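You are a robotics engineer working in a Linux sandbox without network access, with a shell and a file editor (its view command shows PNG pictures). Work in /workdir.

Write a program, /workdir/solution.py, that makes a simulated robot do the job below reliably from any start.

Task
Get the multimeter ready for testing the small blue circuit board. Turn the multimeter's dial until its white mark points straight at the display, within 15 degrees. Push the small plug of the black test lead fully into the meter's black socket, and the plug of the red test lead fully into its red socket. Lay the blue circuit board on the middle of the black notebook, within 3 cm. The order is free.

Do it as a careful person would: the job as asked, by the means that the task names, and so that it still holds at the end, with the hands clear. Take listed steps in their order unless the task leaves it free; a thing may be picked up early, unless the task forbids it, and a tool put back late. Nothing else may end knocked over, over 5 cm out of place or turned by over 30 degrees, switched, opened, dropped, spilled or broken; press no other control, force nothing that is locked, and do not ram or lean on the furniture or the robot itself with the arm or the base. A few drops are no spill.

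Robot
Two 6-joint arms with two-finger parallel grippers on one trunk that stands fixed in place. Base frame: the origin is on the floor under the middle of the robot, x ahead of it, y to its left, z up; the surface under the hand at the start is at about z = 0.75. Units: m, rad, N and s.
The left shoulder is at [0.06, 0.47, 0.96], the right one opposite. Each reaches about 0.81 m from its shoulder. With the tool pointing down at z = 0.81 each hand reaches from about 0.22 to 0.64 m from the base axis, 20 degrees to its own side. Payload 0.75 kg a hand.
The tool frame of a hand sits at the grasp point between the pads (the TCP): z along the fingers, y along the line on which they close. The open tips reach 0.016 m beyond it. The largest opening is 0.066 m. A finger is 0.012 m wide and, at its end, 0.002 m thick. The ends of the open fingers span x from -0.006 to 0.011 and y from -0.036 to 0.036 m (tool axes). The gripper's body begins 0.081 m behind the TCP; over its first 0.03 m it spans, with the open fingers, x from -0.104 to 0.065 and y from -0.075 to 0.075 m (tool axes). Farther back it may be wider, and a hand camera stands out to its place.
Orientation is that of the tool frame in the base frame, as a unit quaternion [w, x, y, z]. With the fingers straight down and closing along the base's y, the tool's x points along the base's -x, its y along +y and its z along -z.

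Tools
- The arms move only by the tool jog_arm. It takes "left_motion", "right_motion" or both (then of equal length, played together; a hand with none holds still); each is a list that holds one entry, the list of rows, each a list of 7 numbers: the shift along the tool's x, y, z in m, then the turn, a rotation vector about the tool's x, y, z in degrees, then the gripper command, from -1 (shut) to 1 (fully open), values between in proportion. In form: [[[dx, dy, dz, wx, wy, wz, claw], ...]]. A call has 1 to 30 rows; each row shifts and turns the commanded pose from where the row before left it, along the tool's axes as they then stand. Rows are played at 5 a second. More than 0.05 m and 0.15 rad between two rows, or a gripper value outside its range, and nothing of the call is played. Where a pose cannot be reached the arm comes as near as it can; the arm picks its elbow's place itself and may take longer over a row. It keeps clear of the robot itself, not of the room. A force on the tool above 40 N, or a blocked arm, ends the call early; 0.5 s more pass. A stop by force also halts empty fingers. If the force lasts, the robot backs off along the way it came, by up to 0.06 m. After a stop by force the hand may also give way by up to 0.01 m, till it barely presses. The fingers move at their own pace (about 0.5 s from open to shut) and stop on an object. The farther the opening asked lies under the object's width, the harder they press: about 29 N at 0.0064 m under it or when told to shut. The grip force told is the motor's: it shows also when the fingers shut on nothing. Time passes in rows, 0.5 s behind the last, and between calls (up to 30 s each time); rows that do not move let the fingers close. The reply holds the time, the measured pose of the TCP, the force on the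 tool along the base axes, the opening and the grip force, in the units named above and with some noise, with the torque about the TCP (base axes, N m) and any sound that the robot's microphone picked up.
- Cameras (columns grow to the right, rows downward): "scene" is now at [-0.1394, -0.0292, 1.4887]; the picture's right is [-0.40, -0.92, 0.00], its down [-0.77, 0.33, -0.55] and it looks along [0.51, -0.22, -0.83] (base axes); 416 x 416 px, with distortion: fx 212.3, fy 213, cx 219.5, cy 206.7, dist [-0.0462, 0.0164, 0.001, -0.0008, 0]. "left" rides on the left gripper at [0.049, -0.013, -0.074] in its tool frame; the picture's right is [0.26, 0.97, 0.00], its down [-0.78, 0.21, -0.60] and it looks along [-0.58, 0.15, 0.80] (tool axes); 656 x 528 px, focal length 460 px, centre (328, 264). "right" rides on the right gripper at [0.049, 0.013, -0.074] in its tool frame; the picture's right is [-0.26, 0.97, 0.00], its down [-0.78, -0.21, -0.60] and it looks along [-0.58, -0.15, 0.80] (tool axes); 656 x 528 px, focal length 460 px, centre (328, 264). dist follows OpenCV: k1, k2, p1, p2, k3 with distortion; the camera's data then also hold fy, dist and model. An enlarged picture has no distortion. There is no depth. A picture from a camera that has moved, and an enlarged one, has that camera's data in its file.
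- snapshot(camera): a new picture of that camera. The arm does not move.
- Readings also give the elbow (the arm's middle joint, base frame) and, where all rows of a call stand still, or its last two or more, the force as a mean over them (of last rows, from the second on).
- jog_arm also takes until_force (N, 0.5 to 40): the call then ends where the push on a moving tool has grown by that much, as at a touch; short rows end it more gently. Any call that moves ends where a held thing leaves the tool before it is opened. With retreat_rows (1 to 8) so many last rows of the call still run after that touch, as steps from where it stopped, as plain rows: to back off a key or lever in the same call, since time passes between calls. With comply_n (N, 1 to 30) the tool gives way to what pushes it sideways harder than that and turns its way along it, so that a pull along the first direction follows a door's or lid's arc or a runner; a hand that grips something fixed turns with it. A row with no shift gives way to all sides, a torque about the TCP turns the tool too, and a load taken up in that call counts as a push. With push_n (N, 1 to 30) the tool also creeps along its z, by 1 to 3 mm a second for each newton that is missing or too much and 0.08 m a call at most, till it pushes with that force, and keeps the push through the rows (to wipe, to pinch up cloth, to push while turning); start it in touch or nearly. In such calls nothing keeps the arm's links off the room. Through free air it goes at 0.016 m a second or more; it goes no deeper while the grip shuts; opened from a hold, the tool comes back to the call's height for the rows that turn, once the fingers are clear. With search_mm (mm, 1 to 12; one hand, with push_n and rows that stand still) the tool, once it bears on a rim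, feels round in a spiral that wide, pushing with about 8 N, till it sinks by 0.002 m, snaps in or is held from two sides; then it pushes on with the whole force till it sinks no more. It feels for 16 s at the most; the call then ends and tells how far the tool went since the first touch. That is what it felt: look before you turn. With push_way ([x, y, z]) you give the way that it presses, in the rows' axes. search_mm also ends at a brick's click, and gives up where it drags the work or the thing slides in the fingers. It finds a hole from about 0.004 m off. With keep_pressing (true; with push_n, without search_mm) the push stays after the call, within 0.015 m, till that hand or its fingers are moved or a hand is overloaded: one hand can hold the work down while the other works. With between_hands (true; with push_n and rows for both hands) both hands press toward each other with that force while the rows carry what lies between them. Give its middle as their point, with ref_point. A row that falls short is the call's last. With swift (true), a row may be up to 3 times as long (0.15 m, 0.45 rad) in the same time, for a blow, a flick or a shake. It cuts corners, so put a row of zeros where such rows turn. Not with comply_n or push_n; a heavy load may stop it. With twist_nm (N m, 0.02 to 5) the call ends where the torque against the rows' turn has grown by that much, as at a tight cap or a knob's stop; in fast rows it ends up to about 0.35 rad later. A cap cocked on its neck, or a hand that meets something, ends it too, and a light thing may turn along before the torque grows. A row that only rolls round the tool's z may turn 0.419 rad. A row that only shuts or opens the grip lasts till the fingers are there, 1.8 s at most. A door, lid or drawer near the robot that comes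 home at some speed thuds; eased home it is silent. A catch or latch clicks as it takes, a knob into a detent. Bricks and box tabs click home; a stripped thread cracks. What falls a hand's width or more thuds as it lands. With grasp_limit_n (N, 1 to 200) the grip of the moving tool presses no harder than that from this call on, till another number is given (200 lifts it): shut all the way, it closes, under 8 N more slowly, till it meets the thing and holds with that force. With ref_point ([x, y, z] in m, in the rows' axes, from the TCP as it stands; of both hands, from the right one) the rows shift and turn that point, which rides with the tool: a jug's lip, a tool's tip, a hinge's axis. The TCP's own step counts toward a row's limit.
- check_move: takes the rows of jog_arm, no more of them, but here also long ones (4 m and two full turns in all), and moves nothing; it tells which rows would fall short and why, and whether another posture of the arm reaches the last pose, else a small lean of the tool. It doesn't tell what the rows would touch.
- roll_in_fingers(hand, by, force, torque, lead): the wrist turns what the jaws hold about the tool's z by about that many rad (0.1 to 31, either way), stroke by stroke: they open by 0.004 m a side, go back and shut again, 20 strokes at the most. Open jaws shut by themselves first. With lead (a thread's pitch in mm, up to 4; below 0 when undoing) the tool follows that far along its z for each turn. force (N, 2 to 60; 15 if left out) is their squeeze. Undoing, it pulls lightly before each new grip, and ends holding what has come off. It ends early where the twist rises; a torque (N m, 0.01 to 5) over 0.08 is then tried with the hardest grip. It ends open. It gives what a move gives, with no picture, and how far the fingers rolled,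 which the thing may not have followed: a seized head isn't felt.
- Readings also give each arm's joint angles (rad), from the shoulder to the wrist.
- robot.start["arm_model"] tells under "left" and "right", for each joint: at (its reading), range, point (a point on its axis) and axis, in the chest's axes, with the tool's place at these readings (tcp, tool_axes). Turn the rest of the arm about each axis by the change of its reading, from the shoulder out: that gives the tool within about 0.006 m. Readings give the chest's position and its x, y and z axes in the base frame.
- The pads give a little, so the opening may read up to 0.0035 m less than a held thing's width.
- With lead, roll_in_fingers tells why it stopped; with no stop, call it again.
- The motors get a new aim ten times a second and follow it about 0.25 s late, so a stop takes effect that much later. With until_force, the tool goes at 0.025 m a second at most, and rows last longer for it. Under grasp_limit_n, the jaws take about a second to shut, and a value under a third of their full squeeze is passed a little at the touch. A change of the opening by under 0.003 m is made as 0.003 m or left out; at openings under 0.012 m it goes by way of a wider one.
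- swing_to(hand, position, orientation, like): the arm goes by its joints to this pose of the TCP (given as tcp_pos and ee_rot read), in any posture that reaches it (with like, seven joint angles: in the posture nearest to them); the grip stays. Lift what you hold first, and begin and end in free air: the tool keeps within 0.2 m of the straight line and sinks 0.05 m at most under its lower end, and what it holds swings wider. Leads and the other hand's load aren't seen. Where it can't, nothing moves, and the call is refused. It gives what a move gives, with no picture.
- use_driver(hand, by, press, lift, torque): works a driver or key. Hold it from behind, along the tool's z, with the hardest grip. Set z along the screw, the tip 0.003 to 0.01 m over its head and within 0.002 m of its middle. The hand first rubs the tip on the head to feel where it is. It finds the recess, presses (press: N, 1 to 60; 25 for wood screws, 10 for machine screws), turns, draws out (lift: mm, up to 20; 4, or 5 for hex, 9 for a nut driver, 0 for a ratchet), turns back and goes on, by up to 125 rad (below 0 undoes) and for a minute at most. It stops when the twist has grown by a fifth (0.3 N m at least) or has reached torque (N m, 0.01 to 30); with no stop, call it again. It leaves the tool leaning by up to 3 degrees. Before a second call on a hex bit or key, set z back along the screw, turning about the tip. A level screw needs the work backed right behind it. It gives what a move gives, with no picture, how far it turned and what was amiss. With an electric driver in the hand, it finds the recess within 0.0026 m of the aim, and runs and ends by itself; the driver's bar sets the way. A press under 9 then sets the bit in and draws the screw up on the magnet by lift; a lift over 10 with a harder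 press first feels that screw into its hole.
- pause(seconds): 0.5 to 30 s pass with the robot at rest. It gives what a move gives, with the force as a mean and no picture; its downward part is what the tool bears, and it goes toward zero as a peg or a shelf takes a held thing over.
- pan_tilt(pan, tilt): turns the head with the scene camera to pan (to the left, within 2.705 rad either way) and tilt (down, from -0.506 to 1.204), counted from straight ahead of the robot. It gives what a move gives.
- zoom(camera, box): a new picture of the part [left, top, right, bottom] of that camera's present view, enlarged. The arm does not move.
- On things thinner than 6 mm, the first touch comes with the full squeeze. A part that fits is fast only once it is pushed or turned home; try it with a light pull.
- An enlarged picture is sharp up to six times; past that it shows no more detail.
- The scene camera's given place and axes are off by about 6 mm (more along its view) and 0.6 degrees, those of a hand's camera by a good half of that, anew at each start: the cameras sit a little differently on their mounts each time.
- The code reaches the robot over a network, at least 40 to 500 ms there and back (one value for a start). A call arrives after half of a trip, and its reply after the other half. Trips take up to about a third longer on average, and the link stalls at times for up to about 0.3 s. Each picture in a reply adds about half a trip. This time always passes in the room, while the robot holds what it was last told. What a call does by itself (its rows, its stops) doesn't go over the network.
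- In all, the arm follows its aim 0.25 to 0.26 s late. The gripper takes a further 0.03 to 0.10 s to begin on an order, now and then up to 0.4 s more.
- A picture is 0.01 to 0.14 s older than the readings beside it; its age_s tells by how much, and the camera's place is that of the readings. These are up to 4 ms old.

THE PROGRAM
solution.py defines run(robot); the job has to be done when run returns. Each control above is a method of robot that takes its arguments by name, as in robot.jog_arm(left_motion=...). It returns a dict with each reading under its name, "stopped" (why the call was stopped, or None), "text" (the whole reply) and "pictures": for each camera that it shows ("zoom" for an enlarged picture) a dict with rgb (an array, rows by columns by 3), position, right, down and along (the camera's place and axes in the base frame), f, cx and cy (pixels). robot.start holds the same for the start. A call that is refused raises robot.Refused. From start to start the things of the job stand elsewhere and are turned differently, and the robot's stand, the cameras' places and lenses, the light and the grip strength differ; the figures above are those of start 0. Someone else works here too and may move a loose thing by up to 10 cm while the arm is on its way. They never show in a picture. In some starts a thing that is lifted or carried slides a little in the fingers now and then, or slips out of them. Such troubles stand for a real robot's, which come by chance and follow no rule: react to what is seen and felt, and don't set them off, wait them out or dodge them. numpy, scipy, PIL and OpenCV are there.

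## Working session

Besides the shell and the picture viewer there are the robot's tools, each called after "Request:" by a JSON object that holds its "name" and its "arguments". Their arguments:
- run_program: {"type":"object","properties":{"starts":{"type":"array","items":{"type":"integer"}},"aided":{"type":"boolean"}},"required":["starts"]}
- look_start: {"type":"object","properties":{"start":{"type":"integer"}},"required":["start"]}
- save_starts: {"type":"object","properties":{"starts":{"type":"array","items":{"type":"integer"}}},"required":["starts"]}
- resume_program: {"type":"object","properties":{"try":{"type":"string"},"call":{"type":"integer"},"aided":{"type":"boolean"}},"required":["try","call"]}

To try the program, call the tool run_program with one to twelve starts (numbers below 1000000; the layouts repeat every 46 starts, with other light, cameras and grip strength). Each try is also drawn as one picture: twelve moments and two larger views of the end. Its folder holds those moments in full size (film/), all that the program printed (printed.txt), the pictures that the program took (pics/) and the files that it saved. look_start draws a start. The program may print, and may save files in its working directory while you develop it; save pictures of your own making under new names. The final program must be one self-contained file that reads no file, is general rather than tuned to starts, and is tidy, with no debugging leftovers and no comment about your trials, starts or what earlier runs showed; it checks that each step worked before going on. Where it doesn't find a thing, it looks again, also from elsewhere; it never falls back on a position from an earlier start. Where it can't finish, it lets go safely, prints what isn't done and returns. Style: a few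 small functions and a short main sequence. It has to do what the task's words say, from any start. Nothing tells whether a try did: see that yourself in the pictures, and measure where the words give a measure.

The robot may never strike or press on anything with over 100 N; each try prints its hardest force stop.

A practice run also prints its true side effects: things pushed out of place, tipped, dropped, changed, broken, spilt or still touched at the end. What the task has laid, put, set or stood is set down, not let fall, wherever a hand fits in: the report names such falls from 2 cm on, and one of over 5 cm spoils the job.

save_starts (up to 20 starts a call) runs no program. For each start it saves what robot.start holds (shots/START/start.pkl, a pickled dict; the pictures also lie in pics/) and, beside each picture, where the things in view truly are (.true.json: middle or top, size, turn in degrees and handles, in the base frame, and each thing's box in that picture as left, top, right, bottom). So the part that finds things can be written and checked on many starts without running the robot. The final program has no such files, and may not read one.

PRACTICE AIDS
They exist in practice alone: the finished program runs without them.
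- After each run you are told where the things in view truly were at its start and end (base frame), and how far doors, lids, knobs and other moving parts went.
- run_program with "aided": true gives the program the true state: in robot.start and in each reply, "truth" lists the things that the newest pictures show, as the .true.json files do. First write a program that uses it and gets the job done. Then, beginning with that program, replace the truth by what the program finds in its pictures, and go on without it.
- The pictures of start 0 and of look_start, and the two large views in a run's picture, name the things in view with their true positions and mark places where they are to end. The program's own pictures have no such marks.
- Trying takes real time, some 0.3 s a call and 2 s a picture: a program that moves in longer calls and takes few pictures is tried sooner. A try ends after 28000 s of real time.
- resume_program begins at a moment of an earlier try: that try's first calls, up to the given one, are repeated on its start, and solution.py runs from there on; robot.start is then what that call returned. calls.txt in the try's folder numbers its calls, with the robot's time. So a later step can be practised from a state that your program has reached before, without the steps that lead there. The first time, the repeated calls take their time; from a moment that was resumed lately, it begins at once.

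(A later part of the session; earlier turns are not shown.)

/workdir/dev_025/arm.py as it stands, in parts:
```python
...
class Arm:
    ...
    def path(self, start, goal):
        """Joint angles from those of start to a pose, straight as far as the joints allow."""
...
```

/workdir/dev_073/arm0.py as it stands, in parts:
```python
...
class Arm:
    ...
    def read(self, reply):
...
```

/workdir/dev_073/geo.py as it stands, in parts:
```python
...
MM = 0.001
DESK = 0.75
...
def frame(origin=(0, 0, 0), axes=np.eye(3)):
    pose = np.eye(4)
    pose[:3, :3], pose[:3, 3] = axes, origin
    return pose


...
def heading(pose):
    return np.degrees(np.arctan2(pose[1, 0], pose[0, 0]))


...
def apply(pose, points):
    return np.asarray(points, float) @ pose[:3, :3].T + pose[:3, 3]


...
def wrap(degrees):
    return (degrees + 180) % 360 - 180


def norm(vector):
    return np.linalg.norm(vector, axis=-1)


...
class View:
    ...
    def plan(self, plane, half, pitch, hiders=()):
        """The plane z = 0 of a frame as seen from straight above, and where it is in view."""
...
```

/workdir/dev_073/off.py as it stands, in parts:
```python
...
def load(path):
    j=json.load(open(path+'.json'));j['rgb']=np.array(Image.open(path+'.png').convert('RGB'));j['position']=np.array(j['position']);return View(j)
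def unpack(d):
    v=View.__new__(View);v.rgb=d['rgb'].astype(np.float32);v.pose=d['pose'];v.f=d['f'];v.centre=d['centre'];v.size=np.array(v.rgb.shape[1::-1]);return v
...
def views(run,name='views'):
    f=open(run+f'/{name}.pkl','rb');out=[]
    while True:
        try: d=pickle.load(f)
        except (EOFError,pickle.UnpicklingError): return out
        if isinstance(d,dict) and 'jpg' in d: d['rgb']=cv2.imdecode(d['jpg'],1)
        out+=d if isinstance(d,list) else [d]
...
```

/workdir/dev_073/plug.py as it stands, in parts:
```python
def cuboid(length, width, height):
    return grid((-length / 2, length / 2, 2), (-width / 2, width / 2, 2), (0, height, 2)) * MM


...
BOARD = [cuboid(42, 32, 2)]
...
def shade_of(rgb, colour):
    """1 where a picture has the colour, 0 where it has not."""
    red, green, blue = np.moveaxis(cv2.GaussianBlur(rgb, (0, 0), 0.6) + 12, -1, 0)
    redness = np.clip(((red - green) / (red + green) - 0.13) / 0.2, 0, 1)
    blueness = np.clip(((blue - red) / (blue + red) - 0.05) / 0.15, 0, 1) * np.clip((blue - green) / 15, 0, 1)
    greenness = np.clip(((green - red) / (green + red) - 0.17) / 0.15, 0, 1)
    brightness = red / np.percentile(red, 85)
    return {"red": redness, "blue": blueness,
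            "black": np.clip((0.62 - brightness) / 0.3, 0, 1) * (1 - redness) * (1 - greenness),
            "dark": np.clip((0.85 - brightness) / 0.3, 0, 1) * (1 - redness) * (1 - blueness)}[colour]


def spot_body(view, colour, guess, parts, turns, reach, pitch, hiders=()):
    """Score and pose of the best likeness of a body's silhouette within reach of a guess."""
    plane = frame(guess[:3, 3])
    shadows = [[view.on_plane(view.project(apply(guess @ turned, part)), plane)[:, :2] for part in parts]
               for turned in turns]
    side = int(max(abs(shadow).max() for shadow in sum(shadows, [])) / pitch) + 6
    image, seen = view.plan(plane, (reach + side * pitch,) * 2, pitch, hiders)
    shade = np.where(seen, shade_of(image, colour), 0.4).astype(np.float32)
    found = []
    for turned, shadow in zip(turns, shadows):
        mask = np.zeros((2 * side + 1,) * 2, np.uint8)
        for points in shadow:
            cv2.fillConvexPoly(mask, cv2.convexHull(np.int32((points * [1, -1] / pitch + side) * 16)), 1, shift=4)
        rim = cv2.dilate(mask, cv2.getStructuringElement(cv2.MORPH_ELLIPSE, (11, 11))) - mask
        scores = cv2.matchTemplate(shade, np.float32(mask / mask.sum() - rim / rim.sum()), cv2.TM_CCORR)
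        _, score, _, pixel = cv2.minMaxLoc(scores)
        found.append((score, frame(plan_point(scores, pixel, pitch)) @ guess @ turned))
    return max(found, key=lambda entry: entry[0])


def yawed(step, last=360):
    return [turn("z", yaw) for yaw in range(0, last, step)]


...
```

```bash
cd /workdir; cat dev/bench.py; cat dev/shape.py
```

```text
def overhead(robot):
    """The desk from the head's camera, stitched into one view from straight above."""
    robot.pan_tilt(pan=0.0, tilt=0.98)
    whole = View(robot.snapshot(camera="scene")["pictures"]["scene"])
    plane, half = frame([0.5, 0, DESK]), (0.4, 0.6)
    mosaic = whole.plan(plane, half, MM)[0]
    for x, y, angle in [(0.58, -0.05, 0.27), (0.33, 0.14, 0.21), (0.33, -0.14, 0.21)]:
        middle = whole.project([x, y, DESK])
        corners = np.int32([*(middle - angle * whole.f), *(middle + angle * whole.f)]).tolist()
        image, seen = View(robot.zoom(camera="scene", box=corners)["pictures"]["zoom"]).plan(plane, half, MM)
        mosaic[seen] = image[seen]
    x, y, z = apply(inverse(plane), whole.pose[:3, 3]) / MM
    return View(dict(rgb=mosaic, position=whole.pose[:3, 3], right=[1, 0, 0], down=[0, -1, 0], along=[0, 0, -1],
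                     f=z, cx=half[0] / MM + x, cy=half[1] / MM - y))


def tall_things(view):
    """Blocks round the dark things on the desk that are too wide to be the notebook."""
    plane, pitch = frame([0.57, 0, DESK]), 5 * MM
    image, _ = view.plan(plane, (0.32, 0.58), pitch)
    disc = cv2.getStructuringElement(cv2.MORPH_ELLIPSE, (37, 37))
    dark = cv2.morphologyEx(np.uint8(shade_of(image, "black") > 0.5), cv2.MORPH_OPEN, disc)
    blocks = []
    for left, top, width, height, _ in cv2.connectedComponentsWithStats(dark)[2][1:]:
        middle = apply(plane, plan_point(image, (left + width / 2, top + height / 2), pitch))
        blocks.append((frame(middle), np.array([width * pitch / 2, height * pitch / 2, 0.4])))
    return blocks


class Bench:
    """The two arms and what is known of the desk: `seated` holds the places of the plugs that are in, in the
    meter's frame, `haunts` where each plug has been, and `tries` how often the present step has been tried."""

    def __init__(self, robot):
        self.robot = robot
        self.arms = [Arm(robot, "left"), Arm(robot, "right")]
        self.pattern = Face()
        self.desk, self.meter, self.tall, self.seated, self.tries = None, None, [], {}, 0
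        self.in_doubt, self.dial_set = True, False
        self.haunts = {colour: [] for colour in SOCKETS}

    @property
    def blocks(self):
        """What to keep clear of: desk, plate, meter, its dial, the plugs in it, and tall things."""
        blocks = [(frame([0, 0, DESK - 1]), np.array([2, 2, 1.01])),
                  (frame([PLATE_EDGE - 0.5, 0, DESK]), np.array([0.5, 0.7, PLATE_TOP - DESK]))]
        if self.meter is not None:
            blocks += [(self.meter @ frame([0, 4 * MM, -0.05]), np.array([0.034, 0.063, 0.05])),
                       (self.meter, np.array([0.004, 0.016, 0.012]))]
            blocks += [(self.meter @ place @ frame([7 * MM, 0, 0]), np.array([12, 5, 15]) * MM)
                       for place in self.seated.values()]
        return blocks + self.tall

    def other(self, arm):
        return self.arms[arm is self.arms[0]]

    def ground(self, point):
        """The point of the desk, or of the multimeter's face, under a point."""
        on_meter = gap(np.r_[point[:2], DESK], self.blocks[2:3]) < 0
        return np.r_[point[:2], FACE_Z if on_meter else DESK]

    def park(self, arm):
        """Takes an arm up and aside, out of the other's way and of the head's view."""
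        side = np.sign(arm.shoulder[1])
        home = frame([0.25, 0.32 * side, 1.0]) @ downward(-45 * side)
        if norm(arm.pose[:3, 3] - home[:3, 3]) > 0.03:
            arm.travel(home, self.blocks)

    def let_go(self):
        """Sets down what a hand holds where it was taken, and lifts the hands clear."""
        for arm in self.arms:
            with suppress(Trouble):
                laden = arm.claw == -1 and arm.width > 3 * MM and not arm.snapped
                if laden and norm(arm.pose[:3, 3] - arm.gripped_at[:3, 3]) > 8 * MM:
                    arm.travel(raised(arm.gripped_at, 0.015), self.blocks, 0.7)
                    arm.glide(arm.gripped_at)
            with suppress(Trouble):
                if arm.claw < 1:
                    arm.release(arm.width + 0.01)
            for _ in range(8 * (arm.slack(arm.pose) < 0.03)):
                with suppress(Trouble):
                    self.park(arm)
        self.in_doubt = True

    def survey(self):
        """Takes both arms out of the way and looks at the desk from above."""
        for arm in self.arms:
            self.park(arm)
        self.desk = overhead(self.robot)
        self.tall = tall_things(self.desk)
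        keep("survey", self.desk)
        return self.desk

    def views(self):
        """Pictures of the desk with what hides it: from the head, then from the hands along the near edge."""
        yield self.survey(), ()
        for y in (0.04, 0.13, 0.22, 0.31, -0.04, -0.13, -0.22, -0.31):
            with suppress(Trouble):
                arm = self.face(np.array([0.23, y, DESK]), 0.24, 18)
                yield arm.look(), arm.fingers

    def find_meter(self):
        """Looks for the multimeter anew, from one place after another."""
        for view, _ in self.views():
            score, meter = spot_meter(view, frame([0.4, 0, FACE_Z]), 0.22, range(0, 360, 5))
            trace("meter", round(score, 2), show(meter), [(np.round(b[:2, 3] - h[:2], 2), np.round(b[:2, 3] + h[:2], 2)) for b, h in self.tall])
            if score > 0.32:
                self.meter, self.in_doubt = meter, False
                return
        raise Trouble("the multimeter was not found")

    def sight(self, view):
        """The meter's pose in a hand's view, or None."""
        pose, agree = self.pattern.track(view, self.meter)
        if agree < 15:
            likeness = spot_meter(view, self.meter, 0.04, range(-12, 13, 4), (-0.014, 0, 0.014))[1]
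            pose, agree = max((pose, agree), self.pattern.track(view, likeness), key=lambda found: found[1])
        trace("sight", agree, show(pose))
        keep("sight", view, T=pose, n=agree)
        return pose if agree >= 11 else None

    def take(self, arm):
        """Clears the desk for one arm; at its first use, measures its errors on the multimeter."""
        self.park(self.other(arm))
        if arm.calibrated or self.in_doubt:
            return
        arm.grip(OPENING)
        arm.offsets, arm.mount = np.zeros(6), np.zeros(3)
        poses = arm.viewpoints(self.meter[:3, 3], self.blocks, 0.18)
        joints, unlike = np.array([arm.joints_for(pose) for pose in poses]), np.full(len(poses), np.inf)
        anchor, sights, views = level([*self.meter[:2, 3], FACE_Z], heading(self.meter)), [], []
        while len(sights) < 4:
            if len(views) >= min(len(poses), len(sights) + 3):
                raise Trouble("the multimeter is not where it was seen")
            arm.travel(poses[np.argmax(unlike)], self.blocks)
            unlike = np.minimum(unlike, norm((joints - joints[np.argmax(unlike)]) * [1, 1, 1, 1, 1, 0.5]))
            views.append(arm.look())
            seen = self.sight(views[-1])
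            if seen is not None:
                sights.append((arm.q, inverse(arm.pose) @ seen))
                self.meter = arm.fit_offsets(sights, anchor)[0]
        arm.fit_mount(views)
        self.meter, worst = arm.fit_offsets(sights, anchor)
        if worst > 10:
            raise Trouble("the sights of the multimeter do not agree")
        arm.calibrated = True

    def face(self, point, distance, slant=28, arms=None, choice=0):
        """Brings the nearer hand's camera over a point, on each try from elsewhere, and gives that arm."""
        for arm in arms or sorted(self.arms, key=lambda arm: norm(arm.shoulder - point)):
            if arm.viewpoints(point, self.blocks, distance, slant):
                self.take(arm)
                for pose in (arm.viewpoints(point, self.blocks, distance, slant)[:5] * 9)[self.tries + choice:]:
                    arm.travel(pose, self.blocks)
                    return arm
        raise Trouble("a place is out of both cameras' reach")

    def see_meter(self, arm, point=None, zoom=1.0):
        """Measures the multimeter anew from where the hand is, and gives the picture."""
        view = arm.look(point, zoom)
        seen = self.sight(view)
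        if seen is None:
            raise Trouble("the multimeter is not where it was seen")
        self.meter = seen
        return view

    def glimpse_meter(self, arm):
        """Corrects the multimeter's pose by what shows of it past the fingers, if enough does."""
        view = arm.look()
        pose, agree = self.pattern.track(view, self.meter, STEADY)
        trace("glimpse", agree, self.in_sight(arm, arm.pose), np.round(step_to(self.meter, pose) * [1e3, 1e3, 1e3, 57, 57, 57], 1))
        keep("sight", view, T=pose, n=agree, guess=self.meter)
        if agree >= 5:
            self.meter = pose

    def in_sight(self, arm, pose):
        """How many patches of the multimeter the hand's camera would see past shut fingers."""
        pixels = arm.lens.project(apply(inverse(pose) @ self.meter, self.pattern.points))
        aside, down = (pixels - arm.lens.project(TIP)).T
        return np.sum((down < 0.35 * abs(aside) - 25) & (pixels > 12).all(1) & (pixels[:, 0] < arm.lens.size[0] - 12))

    def free_places(self, room):
        """Points of the desk before the robot with so much bare desk round them."""
        plane = frame([0.35, 0, DESK])
        image, seen = self.desk.plan(plane, (0.15, 0.3), 2 * MM)
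        colour = np.log(image + 20) - np.median(np.log(image + 20), (0, 1))
        bare = seen & (colour.mean(-1) > -0.5) & (np.ptp(colour, axis=-1) < 0.25)
        rooms = cv2.distanceTransform(np.uint8(bare), cv2.DIST_L2, 3) * 2 * MM
        places = [apply(plane, plan_point(image, (column, row), 2 * MM))
                  for column, row in product(range(35, 126, 10), range(20, 281, 10)) if rooms[row, column] > room]
        return [place for place in places if gap(place, self.blocks[1:]) > 0.04]


def ring(radius, along, axis=2, lift=0.0):
    """A circle round the z axis (or, raised by lift, round the x axis), given in mm."""
    x, y = arc(0, 0, radius, 0, 351).T
    points = [x, y, 0 * x + along] if axis == 2 else [0 * x + along, x, y + lift]
    return np.column_stack(points) * MM


def finger_parts(width):
    """The two fingers as convex point sets in the tool's frame."""
    half = width / MM / 2 + 1
    slices = [(-2.3, 7.9, 2.0, 16), (-11.0, 17.9, 18.0, -29)]
    finger = np.array([[x, half + y, z] for front, back, thick, z in slices
                       for x in (front, back) for y in (0, thick)]) * MM
    return [finger * [1, -1, 1], finger]


def finger_edges(width):
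    """Points along the fingers' edges, from their tips to the gripper's body."""
    shares = np.r_[0:0.3:6j, 0.5:2.1:6j][:, None, None]
    return np.vstack([*np.vstack([part[:4] + shares * (part[4:] - part[:4]) for part in finger_parts(width)])])


def hull_of(view, points):
    """The order of the points round their outline in a view, and their pixels."""
    pixels = view.project(points)
    order = cv2.convexHull(np.float32(pixels), returnPoints=False).ravel()
    return np.r_[order, order[0]], pixels


def covered(view, parts, pixels, margin=0.0):
    """Which pixels lie within the outline of one of the convex parts."""
    inside = np.zeros(pixels.shape[:-1], bool)
    for part in parts:
        order, corners = hull_of(view, part)
        edges = np.diff(corners[order], axis=0)
        normals = edges[:, ::-1] * [1, -1] / (norm(edges)[:, None] + 1e-9)
        inside |= (pixels @ normals.T - np.sum(corners[order[:-1]] * normals, 1)).max(-1) < margin
    return inside


def outline(view, pose, parts, hiders=(), count=60):
    """Points of a body that form its outline in a view, and the outward normals there."""
    placed = [apply(pose, part) for part in parts]
    points, normals = [], []
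    for k, part in enumerate(parts):
        order, corners = hull_of(view, placed[k])
        edges = np.diff(corners[order], axis=0)
        lengths = np.r_[0, np.cumsum(norm(edges))]
        stations = (np.arange(count) + 0.5) / count * lengths[-1]
        edge = edges[np.searchsorted(lengths, stations) - 1]
        on = np.column_stack([np.interp(stations, lengths, column) for column in part[order].T])
        pixels = view.project(apply(pose, on))
        free = ~covered(view, placed[:k] + placed[k + 1:], pixels, 1) & ~covered(view, hiders, pixels, 3)
        free &= ((pixels > 2) & (pixels < view.size - 3)).all(1)
        points.append(on[free])
        normals.append((edge[:, ::-1] * [1, -1] / norm(edge)[:, None])[free])
    return np.vstack(points), np.vstack(normals)


def edges_near(shade, pixels, normals, reach):
    """How far along each normal the shade falls off most steeply, and by how much."""
    along = np.linspace(-reach, reach, 41)
    spots = np.float32(pixels[:, None] + normals[:, None] * along[:, None])
    profile = cv2.remap(shade, spots, None, cv2.INTER_LINEAR, borderMode=cv2.BORDER_REPLICATE)
    fall = -gaussian_filter1d(profile, 1.5, order=1, mode="nearest") * 3.8
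    peak = np.argmax(fall * np.exp(-0.5 * (along / reach) ** 2), 1).clip(1, 39)
    low, top, high = (fall[range(len(peak)), peak + k] for k in (-1, 0, 1))
    fine = np.clip((low - high) / (2 * np.minimum(low - 2 * top + high, -1e-6)), -1, 1)
    return along[peak] + fine * reach / 20, np.clip(top, 0, None)


def fit_outline(view, shade, guess, parts, spread, reaches, hiders=()):
    """Moves a body from its guessed pose, by about `spread` at most, till its outline lies on the
    edges of `shade` (1 on the body, 0 off it). Gives the pose and the share of outline that fits."""
    pose = guess
    scale = view.f / norm(apply(guess, parts[0][0]) - view.pose[:3, 3])
    for reach in np.multiply(reaches, scale):
        points, normals = outline(view, pose, parts, hiders)
        if len(points) < 10:
            return guess, 0.0
        pixels = view.project(apply(pose, points))
        smooth = cv2.GaussianBlur(shade, (0, 0), max(0.6, reach / 20))
        shifts, strength = edges_near(smooth, pixels, normals, max(reach, 5))
        weight = np.clip(strength / 0.25 - 0.3, 0, 1)

        def off(step):
            return np.sum((view.project(apply(nudged(pose, step), points)) - pixels) * normals, 1) - shifts

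        def misses(step):
            soft = np.arcsinh(off(step) / (reach / 8)) * weight
            return np.r_[soft, step_to(guess, nudged(pose, step)) / spread]

        step = least_squares(misses, np.zeros(6), x_scale=np.array(spread), max_nfev=15).x
        fits = np.mean((abs(off(step)) < max(0.25 * MM * scale, 1.2)) * weight)
        pose = nudged(pose, step)
    return pose, fits
```

```bash
cd /workdir; cat dev/dbg.py dev/xlib.py; ls runs/074_start122 | head -30; cat vw3.py | head -40; python3 vw3.py 3 620 0.8 074_122:9,14,17
```

```text
def trace(*words):
    print(*words)


def show(pose):
    return f"{np.round(pose[:3, 3] * 1e3, 1)} yaw {heading(pose):.1f} z {np.round(pose[:3, 2], 3)}"


def draw(view, pose, parts, hiders=(), image=None, colour=(0, 255, 0)):
    image = np.ascontiguousarray(np.clip(view.rgb, 0, 255).astype(np.uint8)) if image is None else image
    points, normals = outline(view, pose, parts, hiders)
    for p in view.project(apply(pose, points)):
        cv2.circle(image, np.int32(p * 8), 10, colour, -1, cv2.LINE_AA, 3)
    return image


import pickle
from PIL import Image
np.set_printoptions(suppress=True,linewidth=200)
N=[0]
LOG=[]
def trace(*w):
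    LOG.append(' '.join(str(x) for x in w));open('log.txt','a').write(LOG[-1]+'\n')
def save(img,tag):
    N[0]+=1;Image.fromarray(np.clip(img,0,255).astype(np.uint8)).save(f'd{N[0]:02d}_{tag}.png')
TRUTH=[None]
def spy(r):
    TRUTH[0]=r.get('truth');return r
def keep(tag,v,**k):
    N[0]+=1;trace('keep',N[0],tag)
    jpg=cv2.imencode('.jpg',np.clip(v.rgb,0,255).astype(np.uint8),[cv2.IMWRITE_JPEG_QUALITY,96,cv2.IMWRITE_JPEG_SAMPLING_FACTOR,cv2.IMWRITE_JPEG_SAMPLING_FACTOR_444])[1]
    pickle.dump(dict(tag=tag,n_=N[0],jpg=jpg,pose=v.pose,f=v.f,centre=v.centre,truth=TRUTH[0],**k),open('views.pkl','ab'))
def note(tag,**k):
    pickle.dump(dict(tag=tag,n_=N[0],truth=None if tag=='jog' else TRUTH[0],**k),open('notes.pkl','ab'))
def truth(r,name):
    return [t for t in r['truth'] if t['name']==name]
def tell(a,tag):
    r=a.reply
    trace(tag,r['stopped'],show(a.pose),a.force,r[a.name+'_ft_torque'],r[a.name+'_width'],r[a.name+'_gripper_force'],[l for l in r['text'].split('\n') if not l.startswith(('left','right','chest','head','clock','truth'))])
def checkpoint(tag,bench,**k):
    arms=[{n:v for n,v in a.__dict__.items() if n not in('robot','reply','lens')}|{'lensd':a.lens.__dict__} for a in bench.arms]
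    pickle.dump((arms,{n:v for n,v in bench.__dict__.items() if n not in('robot','arms','pattern')},bench.pattern.__dict__,k),open(f'ck_{tag}.pkl','wb'));trace('checkpoint',tag,[a.reply.get('clock') for a in bench.arms])
def restore(robot,path):
    st,b,f,k=pickle.load(open(path,'rb'));bench=Bench.__new__(Bench);bench.__dict__.update(b);bench.robot=robot;bench.arms=[]
    bench.pattern=Face.__new__(Face);bench.pattern.__dict__=f
    for s in st:
        a=Arm.__new__(Arm);a.lens=View.__new__(View);a.lens.__dict__=s.pop('lensd');a.__dict__.update(s);a.robot=robot;a.read(robot.start);bench.arms.append(a)
    return bench,k
calls.txt
film
film.png
log.txt
notes.pkl
pics
printed.txt
solution.py
views.pkl
# usage: vw3.py cols width gamma run:n,n run:n,n
exec(''.join(open(f'dev/{n}.py').read() for n in ('geo','dbg','meter','shape','plug','off')))
ims=[]
for spec in sys.argv[4:]:
  run,ns=spec.split(':');D=views('runs/'+run.replace('_','_start'))
  for d in D:
    if d['tag'] in ns.split(',') or str(d.get('n_')) in ns.split(','):
        v=unpack(d);im=np.uint8(255*(d['rgb']/255.)**float(sys.argv[3]))
        if d['tag']=='survey': im=np.ascontiguousarray(np.rot90(im[290:910,70:570],1))
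        if 'P' in d and 'tool' in d: im=draw(v,d['P'],PLUG,[apply(d['tool'],p) for p in finger_parts(d['width'])],im)
        im=cv2.resize(im,(656,528));cv2.putText(im,f"{run} {d.get('n_')} {d['tag']}",(5,25),0,0.9,(0,255,255),2);ims.append(im)
sheet(ims,int(sys.argv[1]),int(sys.argv[2]))
```

View /workdir/pics/m.png

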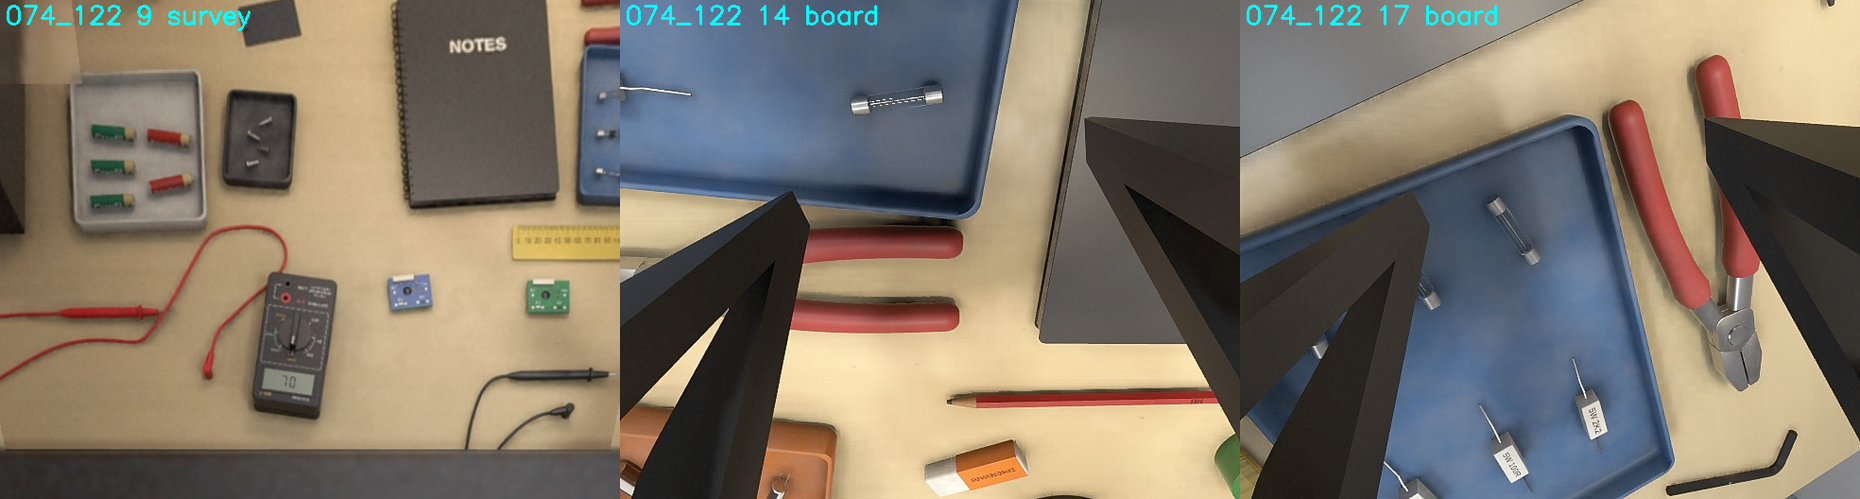

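```bash
cd /workdir; cat dev/off.py; cat dev/geo.py | sed -n 75,151p; cat > /tmp/coll.py <<'E'
import glob,pickle,os
os.chdir('/workdir')
exec(''.join(open(f'dev/{n}.py').read() for n in ('geo','dbg','meter','shape','plug','off')))
out=[];near=[]
for run in sorted(glob.glob('runs/0[4-9]*_start*')):
    if not os.path.exists(run+'/views.pkl'): continue
    raw=[]
    with open(run+'/views.pkl','rb') as f:
        while True:
            try: raw.append(pickle.load(f))
            except EOFError: break
    tb=[(d['n_'],[t for t in (d['truth'] or []) if t['name'].startswith('salvaged')]) for d in raw if 'n_' in d]
    sv=[d for d in raw if d['tag']=='survey' and 'jpg' in d]
    if not sv: continue
    for d in sv[:1]+sv[-1:][:len(sv)-1]: out.append((run,d))
    near+= [(run,d) for d in raw if d['tag']=='board' and 'jpg' in d][:2]
pickle.dump(out,open('/tmp/surveys.pkl','wb'));pickle.dump(near,open('/tmp/near.pkl','wb'))
print(len(out),len(near),len({r.split('start')[1] for r,_ in out}))
print(out[-1][1]['truth'])
E
python3 /tmp/coll.py
```

```text
import pickle,glob,json,sys,time
from PIL import Image
np.set_printoptions(suppress=True,linewidth=200,precision=4)
def load(path):
    j=json.load(open(path+'.json'));j['rgb']=np.array(Image.open(path+'.png').convert('RGB'));j['position']=np.array(j['position']);return View(j)
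def unpack(d):
    v=View.__new__(View);v.rgb=d['rgb'].astype(np.float32);v.pose=d['pose'];v.f=d['f'];v.centre=d['centre'];v.size=np.array(v.rgb.shape[1::-1]);return v
def sheet(ims,cols,w=480,out='/workdir/pics/m.png'):
    h=int(w*ims[0].shape[0]/ims[0].shape[1]);W=Image.new('RGB',(cols*w,h*((len(ims)+cols-1)//cols)))
    for k,im in enumerate(ims): W.paste(Image.fromarray(np.clip(im,0,255).astype(np.uint8)).resize((w,h),Image.LANCZOS),((k%cols)*w,(k//cols)*h))
    W.save(out)
def views(run,name='views'):
    f=open(run+f'/{name}.pkl','rb');out=[]
    while True:
        try: d=pickle.load(f)
        except (EOFError,pickle.UnpicklingError): return out
        if isinstance(d,dict) and 'jpg' in d: d['rgb']=cv2.imdecode(d['jpg'],1)
        out+=d if isinstance(d,list) else [d]
class Fake:
    def __init__(s,n=1): s.start=pickle.load(open(f'/workdir/shots/{n}/start.pkl','rb'))
    """The pose shifted by step[:3] and turned by step[3:], in its own axes."""
    return pose @ frame(step[:3], Rotation.from_rotvec(step[3:]).as_matrix())


def step_to(pose, goal):
    """The step by which a pose is nudged to a goal."""
    change = inverse(pose) @ goal
    return np.r_[change[:3, 3], Rotation.from_matrix(change[:3, :3]).as_rotvec()]


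def wrap(degrees):
    return (degrees + 180) % 360 - 180


def norm(vector):
    return np.linalg.norm(vector, axis=-1)


def grid(*spans):
    """The points of a grid, from first, last and count along each axis."""
    return np.reshape(np.meshgrid(*[np.linspace(*span) for span in spans]), (len(spans), -1)).T


def raised(pose, height):
    return frame(height * UP) @ pose


def backed(pose, distance):
    return pose @ frame(-distance * UP)


def downward(yaw, tilt=0.0):
    """Tool axes with the fingers down, the camera facing along yaw, the tips tilted forward."""
    return turn("z", yaw) @ turn("y", 180 - tilt)


class View:
    """A picture with its camera."""

    def __init__(self, picture):
        axes = np.column_stack([picture["right"], picture["down"], picture["along"]])
        self.pose = frame(picture["position"], Rotation.from_matrix(axes).as_matrix())
        self.rgb = np.asarray(picture["rgb"], np.float32)
        self.f, self.centre = picture["f"], np.array([picture["cx"], picture["cy"]])
        self.size = np.array(self.rgb.shape[1::-1])

    def project(self, points):
        local = apply(inverse(self.pose), points)
        return self.centre + self.f * local[..., :2] / np.maximum(local[..., 2:], MM)

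    def on_plane(self, pixels, plane):
        """Where the rays through these pixels meet a frame's plane z = 0, in that frame."""
        camera = inverse(plane) @ self.pose
        flat = (np.asarray(pixels) - self.centre) / self.f
        rays = np.concatenate([flat, np.ones_like(flat[..., :1])], -1) @ camera[:3, :3].T
        return camera[:3, 3] - rays * camera[2, 3] / rays[..., 2:]

    def plan(self, plane, half, pitch, hiders=()):
        """The plane z = 0 of a frame as seen from straight above, and where it is in view."""
        xs, ys = (np.arange(-round(h / pitch), round(h / pitch) + 1) * pitch for h in half)
        points = apply(plane, np.dstack([*np.meshgrid(xs, -ys), np.zeros((len(ys), len(xs)))]))
        pixels = self.project(points).astype(np.float32)
        blur = 0.4 * self.f * pitch / norm(plane[:3, 3] - self.pose[:3, 3])
        source = cv2.GaussianBlur(self.rgb, (0, 0), max(blur, 0.3))
        image = cv2.remap(source, pixels, None, cv2.INTER_LINEAR, borderMode=cv2.BORDER_REPLICATE)
        free = np.ones(self.size[::-1], np.uint8)
        for part in hiders:
            cv2.fillConvexPoly(free, cv2.convexHull(np.int32(self.project(part))), 0)
        rays = self.pose[:3, 3] - points
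        past_plate = points[..., 0] + rays[..., 0] * (PLATE_TOP - points[..., 2]) / rays[..., 2] > PLATE_EDGE
        return image, (cv2.remap(free, pixels, None, cv2.INTER_NEAREST) > 0) & past_plate


def plan_point(image, pixels, pitch):
    """Plan pixels (column, row) as points of the plan's frame."""
    flat = (np.asarray(pixels, float) - (np.array(image.shape[1::-1]) - 1) / 2) * [pitch, -pitch]
    return np.concatenate([flat, np.zeros_like(flat[..., :1])], -1)
239 184 68
[{'name': 'range dial', 'centre': [0.414, 0.016, 0.78], 'handles': [[0.414, 0.016, 0.783]], 'moves': 'turns', 'axis': [0.0, 0.0, -1.0], 'pivot': [0.414, 0.016, 0.776], 'now': 135.0, 'shut_open': [0.0, 270.0]}, {'name': 'test lead plug', 'centre': [0.407, -0.038, 0.784], 'size': [0.021, 0.009, 0.015], 'yaw': 38.0, 'tilt': 0, 'foot_top_z': [0.777, 0.792]}, {'name': 'multimeter', 'centre': [0.415, 0.02, 0.763], 'size': [0.068, 0.126, 0.026], 'yaw': -19.0, 'tilt': 0, 'foot_top_z': [0.75, 0.776]}, {'name': 'test lead plug', 'centre': [0.415, -0.015, 0.784], 'size': [0.021, 0.009, 0.015], 'yaw': -78.0, 'tilt': 0, 'foot_top_z': [0.777, 0.792]}, {'name': 'salvaged circuit board', 'centre': [0.63, -0.128, 0.767], 'size': [0.042, 0.032, 0.008], 'yaw': -146.0, 'tilt': 0, 'foot_top_z': [0.763, 0.771]}, {'name': 'notebook', 'centre': [0.628, -0.13, 0.756], 'size': [0.155, 0.21, 0.013], 'yaw': -80.0, 'tilt': 0, 'foot_top_z': [0.75, 0.763]}, {'name': 'test lead', 'centre': [0.272, -0.014, 0.745], 'corners': [[0.397, -0.046, 0.787], [0.192, 0.079, 0.7], [0.177, 0.024, 0.694], [0.341, -0.199, 0.754]], 'top_z': 0.788}, {'name': 'test lead', 'centre': [0.349, 0.147, 0.756], 'corners': [[0.412, -0.003, 0.787], [0.378, 0.349, 0.752], [0.347, 0.348, 0.752], [0.325, -0.038, 0.753]], 'top_z': 0.788}, {'name': 'case screw',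 'centre': [0.552, 0.057, 0.756], 'size': [0.006, 0.006, 0.013], 'yaw': 50.0, 'tilt': 98, 'foot_top_z': [0.752, 0.761]}, {'name': 'case screw', 'centre': [0.566, 0.047, 0.756], 'size': [0.006, 0.006, 0.013], 'yaw': -50.0, 'tilt': 98, 'foot_top_z': [0.752, 0.761]}, {'name': 'screw tray', 'centre': [0.575, 0.05, 0.756], 'size': [0.07, 0.09, 0.012], 'yaw': -94.0, 'tilt': 0, 'foot_top_z': [0.75, 0.762]}, {'name': 'case screw', 'centre': [0.579, 0.056, 0.756], 'size': [0.006, 0.006, 0.013], 'yaw': 5.0, 'tilt': 98, 'foot_top_z': [0.752, 0.761]}, {'name': 'small battery', 'centre': [0.529, 0.138, 0.759], 'size': [0.044, 0.01, 0.01], 'yaw': -78.0, 'tilt': 0, 'foot_top_z': [0.754, 0.764]}, {'name': 'case screw', 'centre': [0.593, 0.044, 0.756], 'size': [0.006, 0.006, 0.013], 'yaw': -10.0, 'tilt': 98, 'foot_top_z': [0.752, 0.761]}, {'name': 'spare circuit board', 'centre': [0.42, -0.24, 0.754], 'size': [0.042, 0.032, 0.008], 'yaw': -90.0, 'tilt': 0, 'foot_top_z': [0.75, 0.758]}, {'name': 'test probe', 'centre': [0.402, 0.19, 0.755], 'size': [0.112, 0.013, 0.013], 'yaw': -90.0, 'tilt': 22, 'foot_top_z': [0.746, 0.765]}]
```

```bash
cd /workdir; cat > /tmp/coll.py <<'E'
import glob,pickle,os
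os.chdir('/workdir')
out=[];near=[]
for run in sorted(glob.glob('runs/0[4-9]*_start*')):
    if not os.path.exists(run+'/views.pkl'): continue
    raw=[]
    with open(run+'/views.pkl','rb') as f:
        while True:
            try: raw.append(pickle.load(f))
            except EOFError: break
    tb=[t for d in raw for t in (d.get('truth') or []) if t['name'].startswith('salvaged')]
    sv=[d for d in raw if d['tag']=='survey' and 'jpg' in d]
    if not sv or not tb or sv[0]['n_']!=1: continue
    sv[0]['board']=tb[0];out.append((run,sv[0]))
    if len(sv)>3 and tb[-1]['centre'][2]>0.76: sv[-1]['board']=tb[-1];out.append((run,sv[-1]))
    for d in [d for d in raw if d['tag']=='board' and 'jpg' in d][:2]:
        b=[t for t in d['truth'] or [] if t['name'].startswith('salvaged')]
        if b: d['board']=b[0];near.append((run,d))
seen={};
for r,d in out: seen[(r.split('start')[1],d['n_']==1)]=(r,d)
out=list(seen.values())
pickle.dump(out,open('/tmp/surveys.pkl','wb'));pickle.dump(near,open('/tmp/near.pkl','wb'))
print(len(out),len(near),len({r.split('start')[1] for r,_ in out}))
E
python3 /tmp/coll.py; cat > /tmp/ev1.py <<'E'
import os;os.chdir('/workdir')
exec(''.join(open(f'dev/{n}.py').read() for n in ('geo','dbg','meter','shape','plug','off')))
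rows=[]
for r,d in pickle.load(open('/tmp/surveys.pkl','rb')):
    d['rgb']=cv2.imdecode(d['jpg'],1);v=unpack(d);c=np.array(d['board']['centre'])
    s,b=spot_body(v,"blue",frame([c[0],c[1],DESK]),BOARD,yawed(10,180),0.04,1.5*MM)
    hid=[apply(frame(b[:3,3]),cuboid(90,90,1))]
    s2,b2=spot_body(v,"blue",frame([0.42,0,DESK]),BOARD,yawed(30,180),0.3,1.5*MM,hid)
    im,_=v.plan(b,(0.018,0.013),MM);col=np.median(im.reshape(-1,3),0)
    desk=np.median(v.plan(frame([0.38,0,DESK]),(0.12,0.3),4*MM)[0].reshape(-1,3),0)
    rows.append((s,r[5:],d['n_'],round(s2,2),np.round(b2[:2,3],2),col.round(),desk.round(),np.round(np.log(col[2]/col[0]),2),np.round(np.log(desk[2]/desk[0]),2)))
for r in sorted(rows,key=lambda r:r[0])[:22]+sorted(rows,key=lambda r:r[0])[-6:]: print(round(r[0],2),*r[1:])
print(max(r[3] for r in rows))
E
python3 /tmp/ev1.py
```

```text
129 184 68
0.45 074_start122 1 0.46 [ 0.6 -0.3] [ 98. 108. 145.] [146. 122.  89.] 0.39 -0.5
0.51 051_start48 1 0.21 [ 0.32 -0.09] [108. 123. 164.] [165. 145. 110.] 0.42 -0.4
0.54 061_start12 1 0.46 [ 0.62 -0.29] [ 84.  97. 133.] [144. 119.  83.] 0.46 -0.55
0.55 053_start6 1 0.46 [ 0.49 -0.18] [125. 147. 195.] [198. 174. 127.] 0.44 -0.44
0.58 050_start32 1 0.44 [ 0.61 -0.3 ] [ 90. 109. 149.] [164. 140.  95.] 0.5 -0.55
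0.59 064_start73 1 0.44 [ 0.55 -0.28] [ 63.  77. 111.] [137. 112.  77.] 0.56 -0.58
0.6 072_start104 1 0.49 [ 0.67 -0.3 ] [102. 123. 164.] [173. 155. 113.] 0.47 -0.42
0.61 062_start78 58 0.47 [ 0.68 -0.3 ] [ 48.  80. 138.] [138. 125.  94.] 1.06 -0.38
0.61 072_start95 1 0.44 [ 0.56 -0.3 ] [ 76.  94. 131.] [144. 123.  86.] 0.54 -0.52
0.61 065_start101 1 0.45 [ 0.6  -0.25] [112. 140. 188.] [198. 174. 122.] 0.52 -0.49
0.62 042_start17 1 0.45 [ 0.49 -0.3 ] [ 87. 107. 145.] [154. 132.  91.] 0.51 -0.53
0.62 073_start105 1 0.46 [ 0.63 -0.25] [100. 124. 170.] [182. 160. 112.] 0.53 -0.49
0.63 043_start71 1 0.47 [ 0.66 -0.2 ] [ 91. 113. 152.] [160. 144. 100.] 0.51 -0.47
0.64 065_start97 1 0.48 [ 0.65 -0.3 ] [ 79.  99. 140.] [150. 131.  92.] 0.57 -0.49
0.64 050_start28 1 0.46 [ 0.55 -0.27] [ 91. 117. 153.] [172. 151. 102.] 0.51 -0.52
0.64 073_start108 1 0.48 [ 0.71 -0.23] [101. 125. 173.] [186. 166. 120.] 0.54 -0.44
0.64 041_start21 1 0.47 [ 0.66 -0.19] [ 89. 113. 159.] [180. 157. 109.] 0.58 -0.5
0.64 074_start116 1 0.49 [ 0.64 -0.3 ] [ 84. 100. 145.] [147. 126.  93.] 0.54 -0.46
0.64 074_start120 1 0.48 [ 0.66 -0.29] [ 94. 113. 158.] [163. 142. 103.] 0.52 -0.46
0.65 051_start22 1 0.47 [ 0.72 -0.23] [ 94. 119. 173.] [200. 175. 129.] 0.61 -0.44
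0.65 065_start107 1 0.49 [ 0.66 -0.24] [ 95. 117. 167.] [182. 156. 113.] 0.57 -0.47
0.65 049_start68 1 0.45 [ 0.67 -0.25] [ 72.  95. 138.] [166. 144. 101.] 0.65 -0.5
0.85 074_start123 59 0.51 [ 0.65 -0.28] [ 59.  92. 153.] [166. 149. 109.] 0.95 -0.42
0.85 051_start27 19 0.41 [ 0.55 -0.3 ] [ 52.  83. 135.] [166. 146. 105.] 0.95 -0.46
0.85 042_start26 60 0.49 [ 0.61 -0.26] [ 51.  82. 139.] [157. 137. 100.] 1.0 -0.45
0.85 072_start103 60 0.5 [ 0.61 -0.24] [ 53.  85. 143.] [156. 141. 103.] 0.99 -0.41
0.86 073_start99 63 0.52 [ 0.6  -0.25] [ 50.  83. 143.] [144. 131. 100.] 1.05 -0.37
0.86 042_start23 66 0.5 [ 0.6  -0.24] [ 76. 115. 187.] [202. 178. 135.] 0.9 -0.41
0.52
```

```bash
cd /workdir; grep -n "spot_body(" dev/{bench,board,dial,lead,plug,meter,held}.py | cut -c1-170; grep -n '"blue"\|blueness' dev/{bench,board,dial,lead,plug,meter,held}.py | cut -c1-170; cat > /tmp/ev2.py <<'E'
import os,sys;os.chdir('/workdir')
src=''.join(open(f'dev/{n}.py').read() for n in ('geo','dbg','meter','shape','plug','off'))
W,LO=float(sys.argv[1]),sys.argv[2]
src=src.replace('mask / mask.sum() - rim / rim.sum()',f'mask / mask.sum() - {W} * rim / rim.sum()')
a='np.clip(((blue - red) / (blue + red) - 0.05) / 0.15, 0, 1)'
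assert a in src
src=src.replace(a,f'np.clip(((blue - red) / (blue + red) - {LO}, 0, 1)')
exec(src)
rows=[]
for r,d in pickle.load(open('/tmp/surveys.pkl','rb')):
    d['rgb']=cv2.imdecode(d['jpg'],1);v=unpack(d);c=np.array(d['board']['centre'])
    s,b=spot_body(v,"blue",frame([c[0],c[1],DESK]),BOARD,yawed(10,180),0.04,1.5*MM)
    hid=[apply(frame(b[:3,3]),cuboid(90,90,1))]
    s2,b2=spot_body(v,"blue",frame([0.42,0,DESK]),BOARD,yawed(30,180),0.3,1.5*MM,hid)
    rows.append((s,r[5:],d['n_'],round(s2,2),np.round(b2[:2,3],2)))
print(W,LO,'true',[(round(r[0],2),r[1]) for r in sorted(rows,key=lambda r:r[0])[:6]])
print('false',[(r[3],r[1],r[4]) for r in sorted(rows,key=lambda r:-r[3])[:6]])
rows=[]
for r,d in pickle.load(open('/tmp/near.pkl','rb'))[-110:]:
    d['rgb']=cv2.imdecode(d['jpg'],1);v=unpack(d);c=np.array(d['board']['centre'])
    if norm(d['P'][:2,3]-c[:2])>0.04: continue
    s,b=spot_body(v,"blue",frame(d['P'][:3,3]),BOARD,yawed(4,180),0.008,0.7*MM)
    rows.append((round(s,2),r[5:],d['n_'],round(norm(b[:2,3]-d['P'][:2,3])*1e3,1),round(wrap(2*(heading(b)-d['board']['yaw']))/2)))
print('near',sorted(rows)[:6],np.median([r[0] for r in rows]),'shift',max(r[3] for r in rows),'yaw',np.percentile([abs(r[4]) for r in rows],[50,90,100]))
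E
(python3 /tmp/ev2.py 1 '0.05) / 0.15' > /tmp/o1 &  python3 /tmp/ev2.py 2 '0.05) / 0.15' > /tmp/o2; wait; python3 /tmp/ev2.py 2 '0.0) / 0.12' > /tmp/o3 &  python3 /tmp/ev2.py 2 '0.02) / 0.1' > /tmp/o4; wait); cat /tmp/o[1-4]
```

```text
dev/board.py:8:    score, notebook = spot_body(bench.desk, "dark", frame([0.55, 0, DESK]), NOTEBOOK, yawed(4, 180), 0.28, 3 * MM)
dev/board.py:18:        score, board = spot_body(view, "blue", frame([0.42, 0, DESK]), BOARD, yawed(10, 180), 0.3, 1.5 * MM, hiders)
dev/board.py:31:    score, board = spot_body(view, "blue", guess, BOARD, yawed(4, 180), reach, 0.7 * MM, arm.fingers)
dev/plug.py:31:def spot_body(view, colour, guess, parts, turns, reach, pitch, hiders=()):
dev/plug.py:63:    return [spot_body(view, colour, frame(place), PLUG, yawed(20), 12 * MM, 0.7 * MM, hiders) for place in places]
dev/board.py:18:        score, board = spot_body(view, "blue", frame([0.42, 0, DESK]), BOARD, yawed(10, 180), 0.3, 1.5 * MM, hiders)
dev/board.py:31:    score, board = spot_body(view, "blue", guess, BOARD, yawed(4, 180), reach, 0.7 * MM, arm.fingers)
dev/board.py:49:    black = (green < np.clip(4 * (blue - red) - 0.8, -0.9, -0.25)) & (shade_of(image, "blue") < 0.3)
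dev/plug.py:23:    blueness = np.clip(((blue - red) / (blue + red) - 0.05) / 0.15, 0, 1) * np.clip((blue - green) / 15, 0, 1)
dev/plug.py:26:    return {"red": redness, "blue": blueness,
dev/plug.py:28:            "dark": np.clip((0.85 - brightness) / 0.3, 0, 1) * (1 - redness) * (1 - blueness)}[colour]
1.0 0.05) / 0.15 true [(0.45, '074_start122'), (0.51, '051_start48'), (0.54, '061_start12'), (0.55, '053_start6'), (0.58, '050_start32'), (0.59, '064_start73')]
false [(0.52, '072_start98', array([ 0.6, -0.2])), (0.52, '072_start98', array([ 0.6, -0.2])), (0.52, '073_start113', array([ 0.66, -0.18])), (0.52, '073_start113', array([ 0.66, -0.18])), (0.52, '073_start99', array([ 0.6 , -0.25])), (0.52, '073_start99', array([ 0.6 , -0.25]))]
near [(0.45, '072_start104', 11, np.float64(0.0), 0), (0.49, '073_start100', 11, np.float64(1.4), 3), (0.55, '062_start94', 11, np.float64(0.7), 0), (0.6, '064_start73', 8, np.float64(0.0), 0), (0.65, '051_start29', 8, np.float64(0.0), 1), (0.66, '074_start125', 15, np.float64(1.0), -1)] 0.755 shift 1.4 yaw [1.  2.3 4. ]
2.0 0.05) / 0.15 true [(0.4, '062_start78'), (0.45, '074_start122'), (0.51, '051_start48'), (0.54, '061_start12'), (0.55, '053_start6'), (0.58, '050_start32')]
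false [(0.15, '061_start7', array([ 0.62, -0.24])), (0.13, '073_start100', array([ 0.66, -0.19])), (0.12, '041_start21', array([ 0.66, -0.18])), (0.12, '041_start21', array([ 0.66, -0.18])), (0.12, '041_start6', array([ 0.6 , -0.19])), (0.12, '051_start22', array([ 0.72, -0.23]))]
near [(0.35, '073_start100', 11, np.float64(7.8), -89), (0.44, '062_start94', 11, np.float64(0.0), 0), (0.45, '072_start104', 11, np.float64(0.0), 0), (0.58, '051_start29', 8, np.float64(0.0), 1), (0.58, '065_start97', 11, np.float64(0.7), 1), (0.6, '064_start73', 8, np.float64(0.0), 0)] 0.75 shift 7.8 yaw [ 1.   2.3 89. ]
2.0 0.0) / 0.12 true [(0.36, '062_start78'), (0.54, '073_start102'), (0.55, '073_start111'), (0.59, '073_start108'), (0.63, '051_start0'), (0.64, '042_start24')]
false [(0.12, '061_start7', array([ 0.62, -0.24])), (0.12, '065_start101', array([ 0.6 , -0.25])), (0.12, '065_start101', array([ 0.6 , -0.25])), (0.11, '050_start28', array([ 0.66, -0.28])), (0.11, '064_start73', array([ 0.66, -0.28])), (0.11, '074_start106', array([ 0.61, -0.25]))]
near [(0.39, '073_start100', 11, np.float64(9.1), 3), (0.53, '062_start94', 11, np.float64(0.0), 0), (0.6, '051_start29', 8, np.float64(0.0), 1), (0.61, '065_start97', 11, np.float64(0.7), 1), (0.64, '062_start56', 16, np.float64(0.0), 1), (0.71, '072_start104', 11, np.float64(0.7), 0)] 0.79 shift 9.1 yaw [1. 3. 4.]
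2.0 0.02) / 0.1 true [(0.36, '062_start78'), (0.54, '073_start102'), (0.56, '073_start111'), (0.6, '073_start108'), (0.63, '051_start0'), (0.64, '073_start105')]
false [(0.13, '064_start73', array([ 0.66, -0.28])), (0.13, '065_start101', array([ 0.6 , -0.25])), (0.13, '065_start101', array([ 0.6 , -0.25])), (0.12, '061_start7', array([ 0.62, -0.24])), (0.12, '074_start106', array([ 0.61, -0.25])), (0.12, '074_start122', array([ 0.6 , -0.29]))]
near [(0.38, '073_start100', 11, np.float64(9.1), 3), (0.53, '062_start94', 11, np.float64(0.0), 0), (0.6, '051_start29', 8, np.float64(0.0), 1), (0.61, '065_start97', 11, np.float64(0.7), 1), (0.64, '062_start56', 16, np.float64(0.0), 1), (0.7, '072_start104', 11, np.float64(0.0), 0)] 0.79 shift 9.1 yaw [1. 3. 4.]
```

```bash
cd /workdir; python3 vw3.py 3 620 0.8 062_78:58 073_100:11 062_94:11 072_104:11 051_29:8 065_97:11
```

```text
(no output)
```

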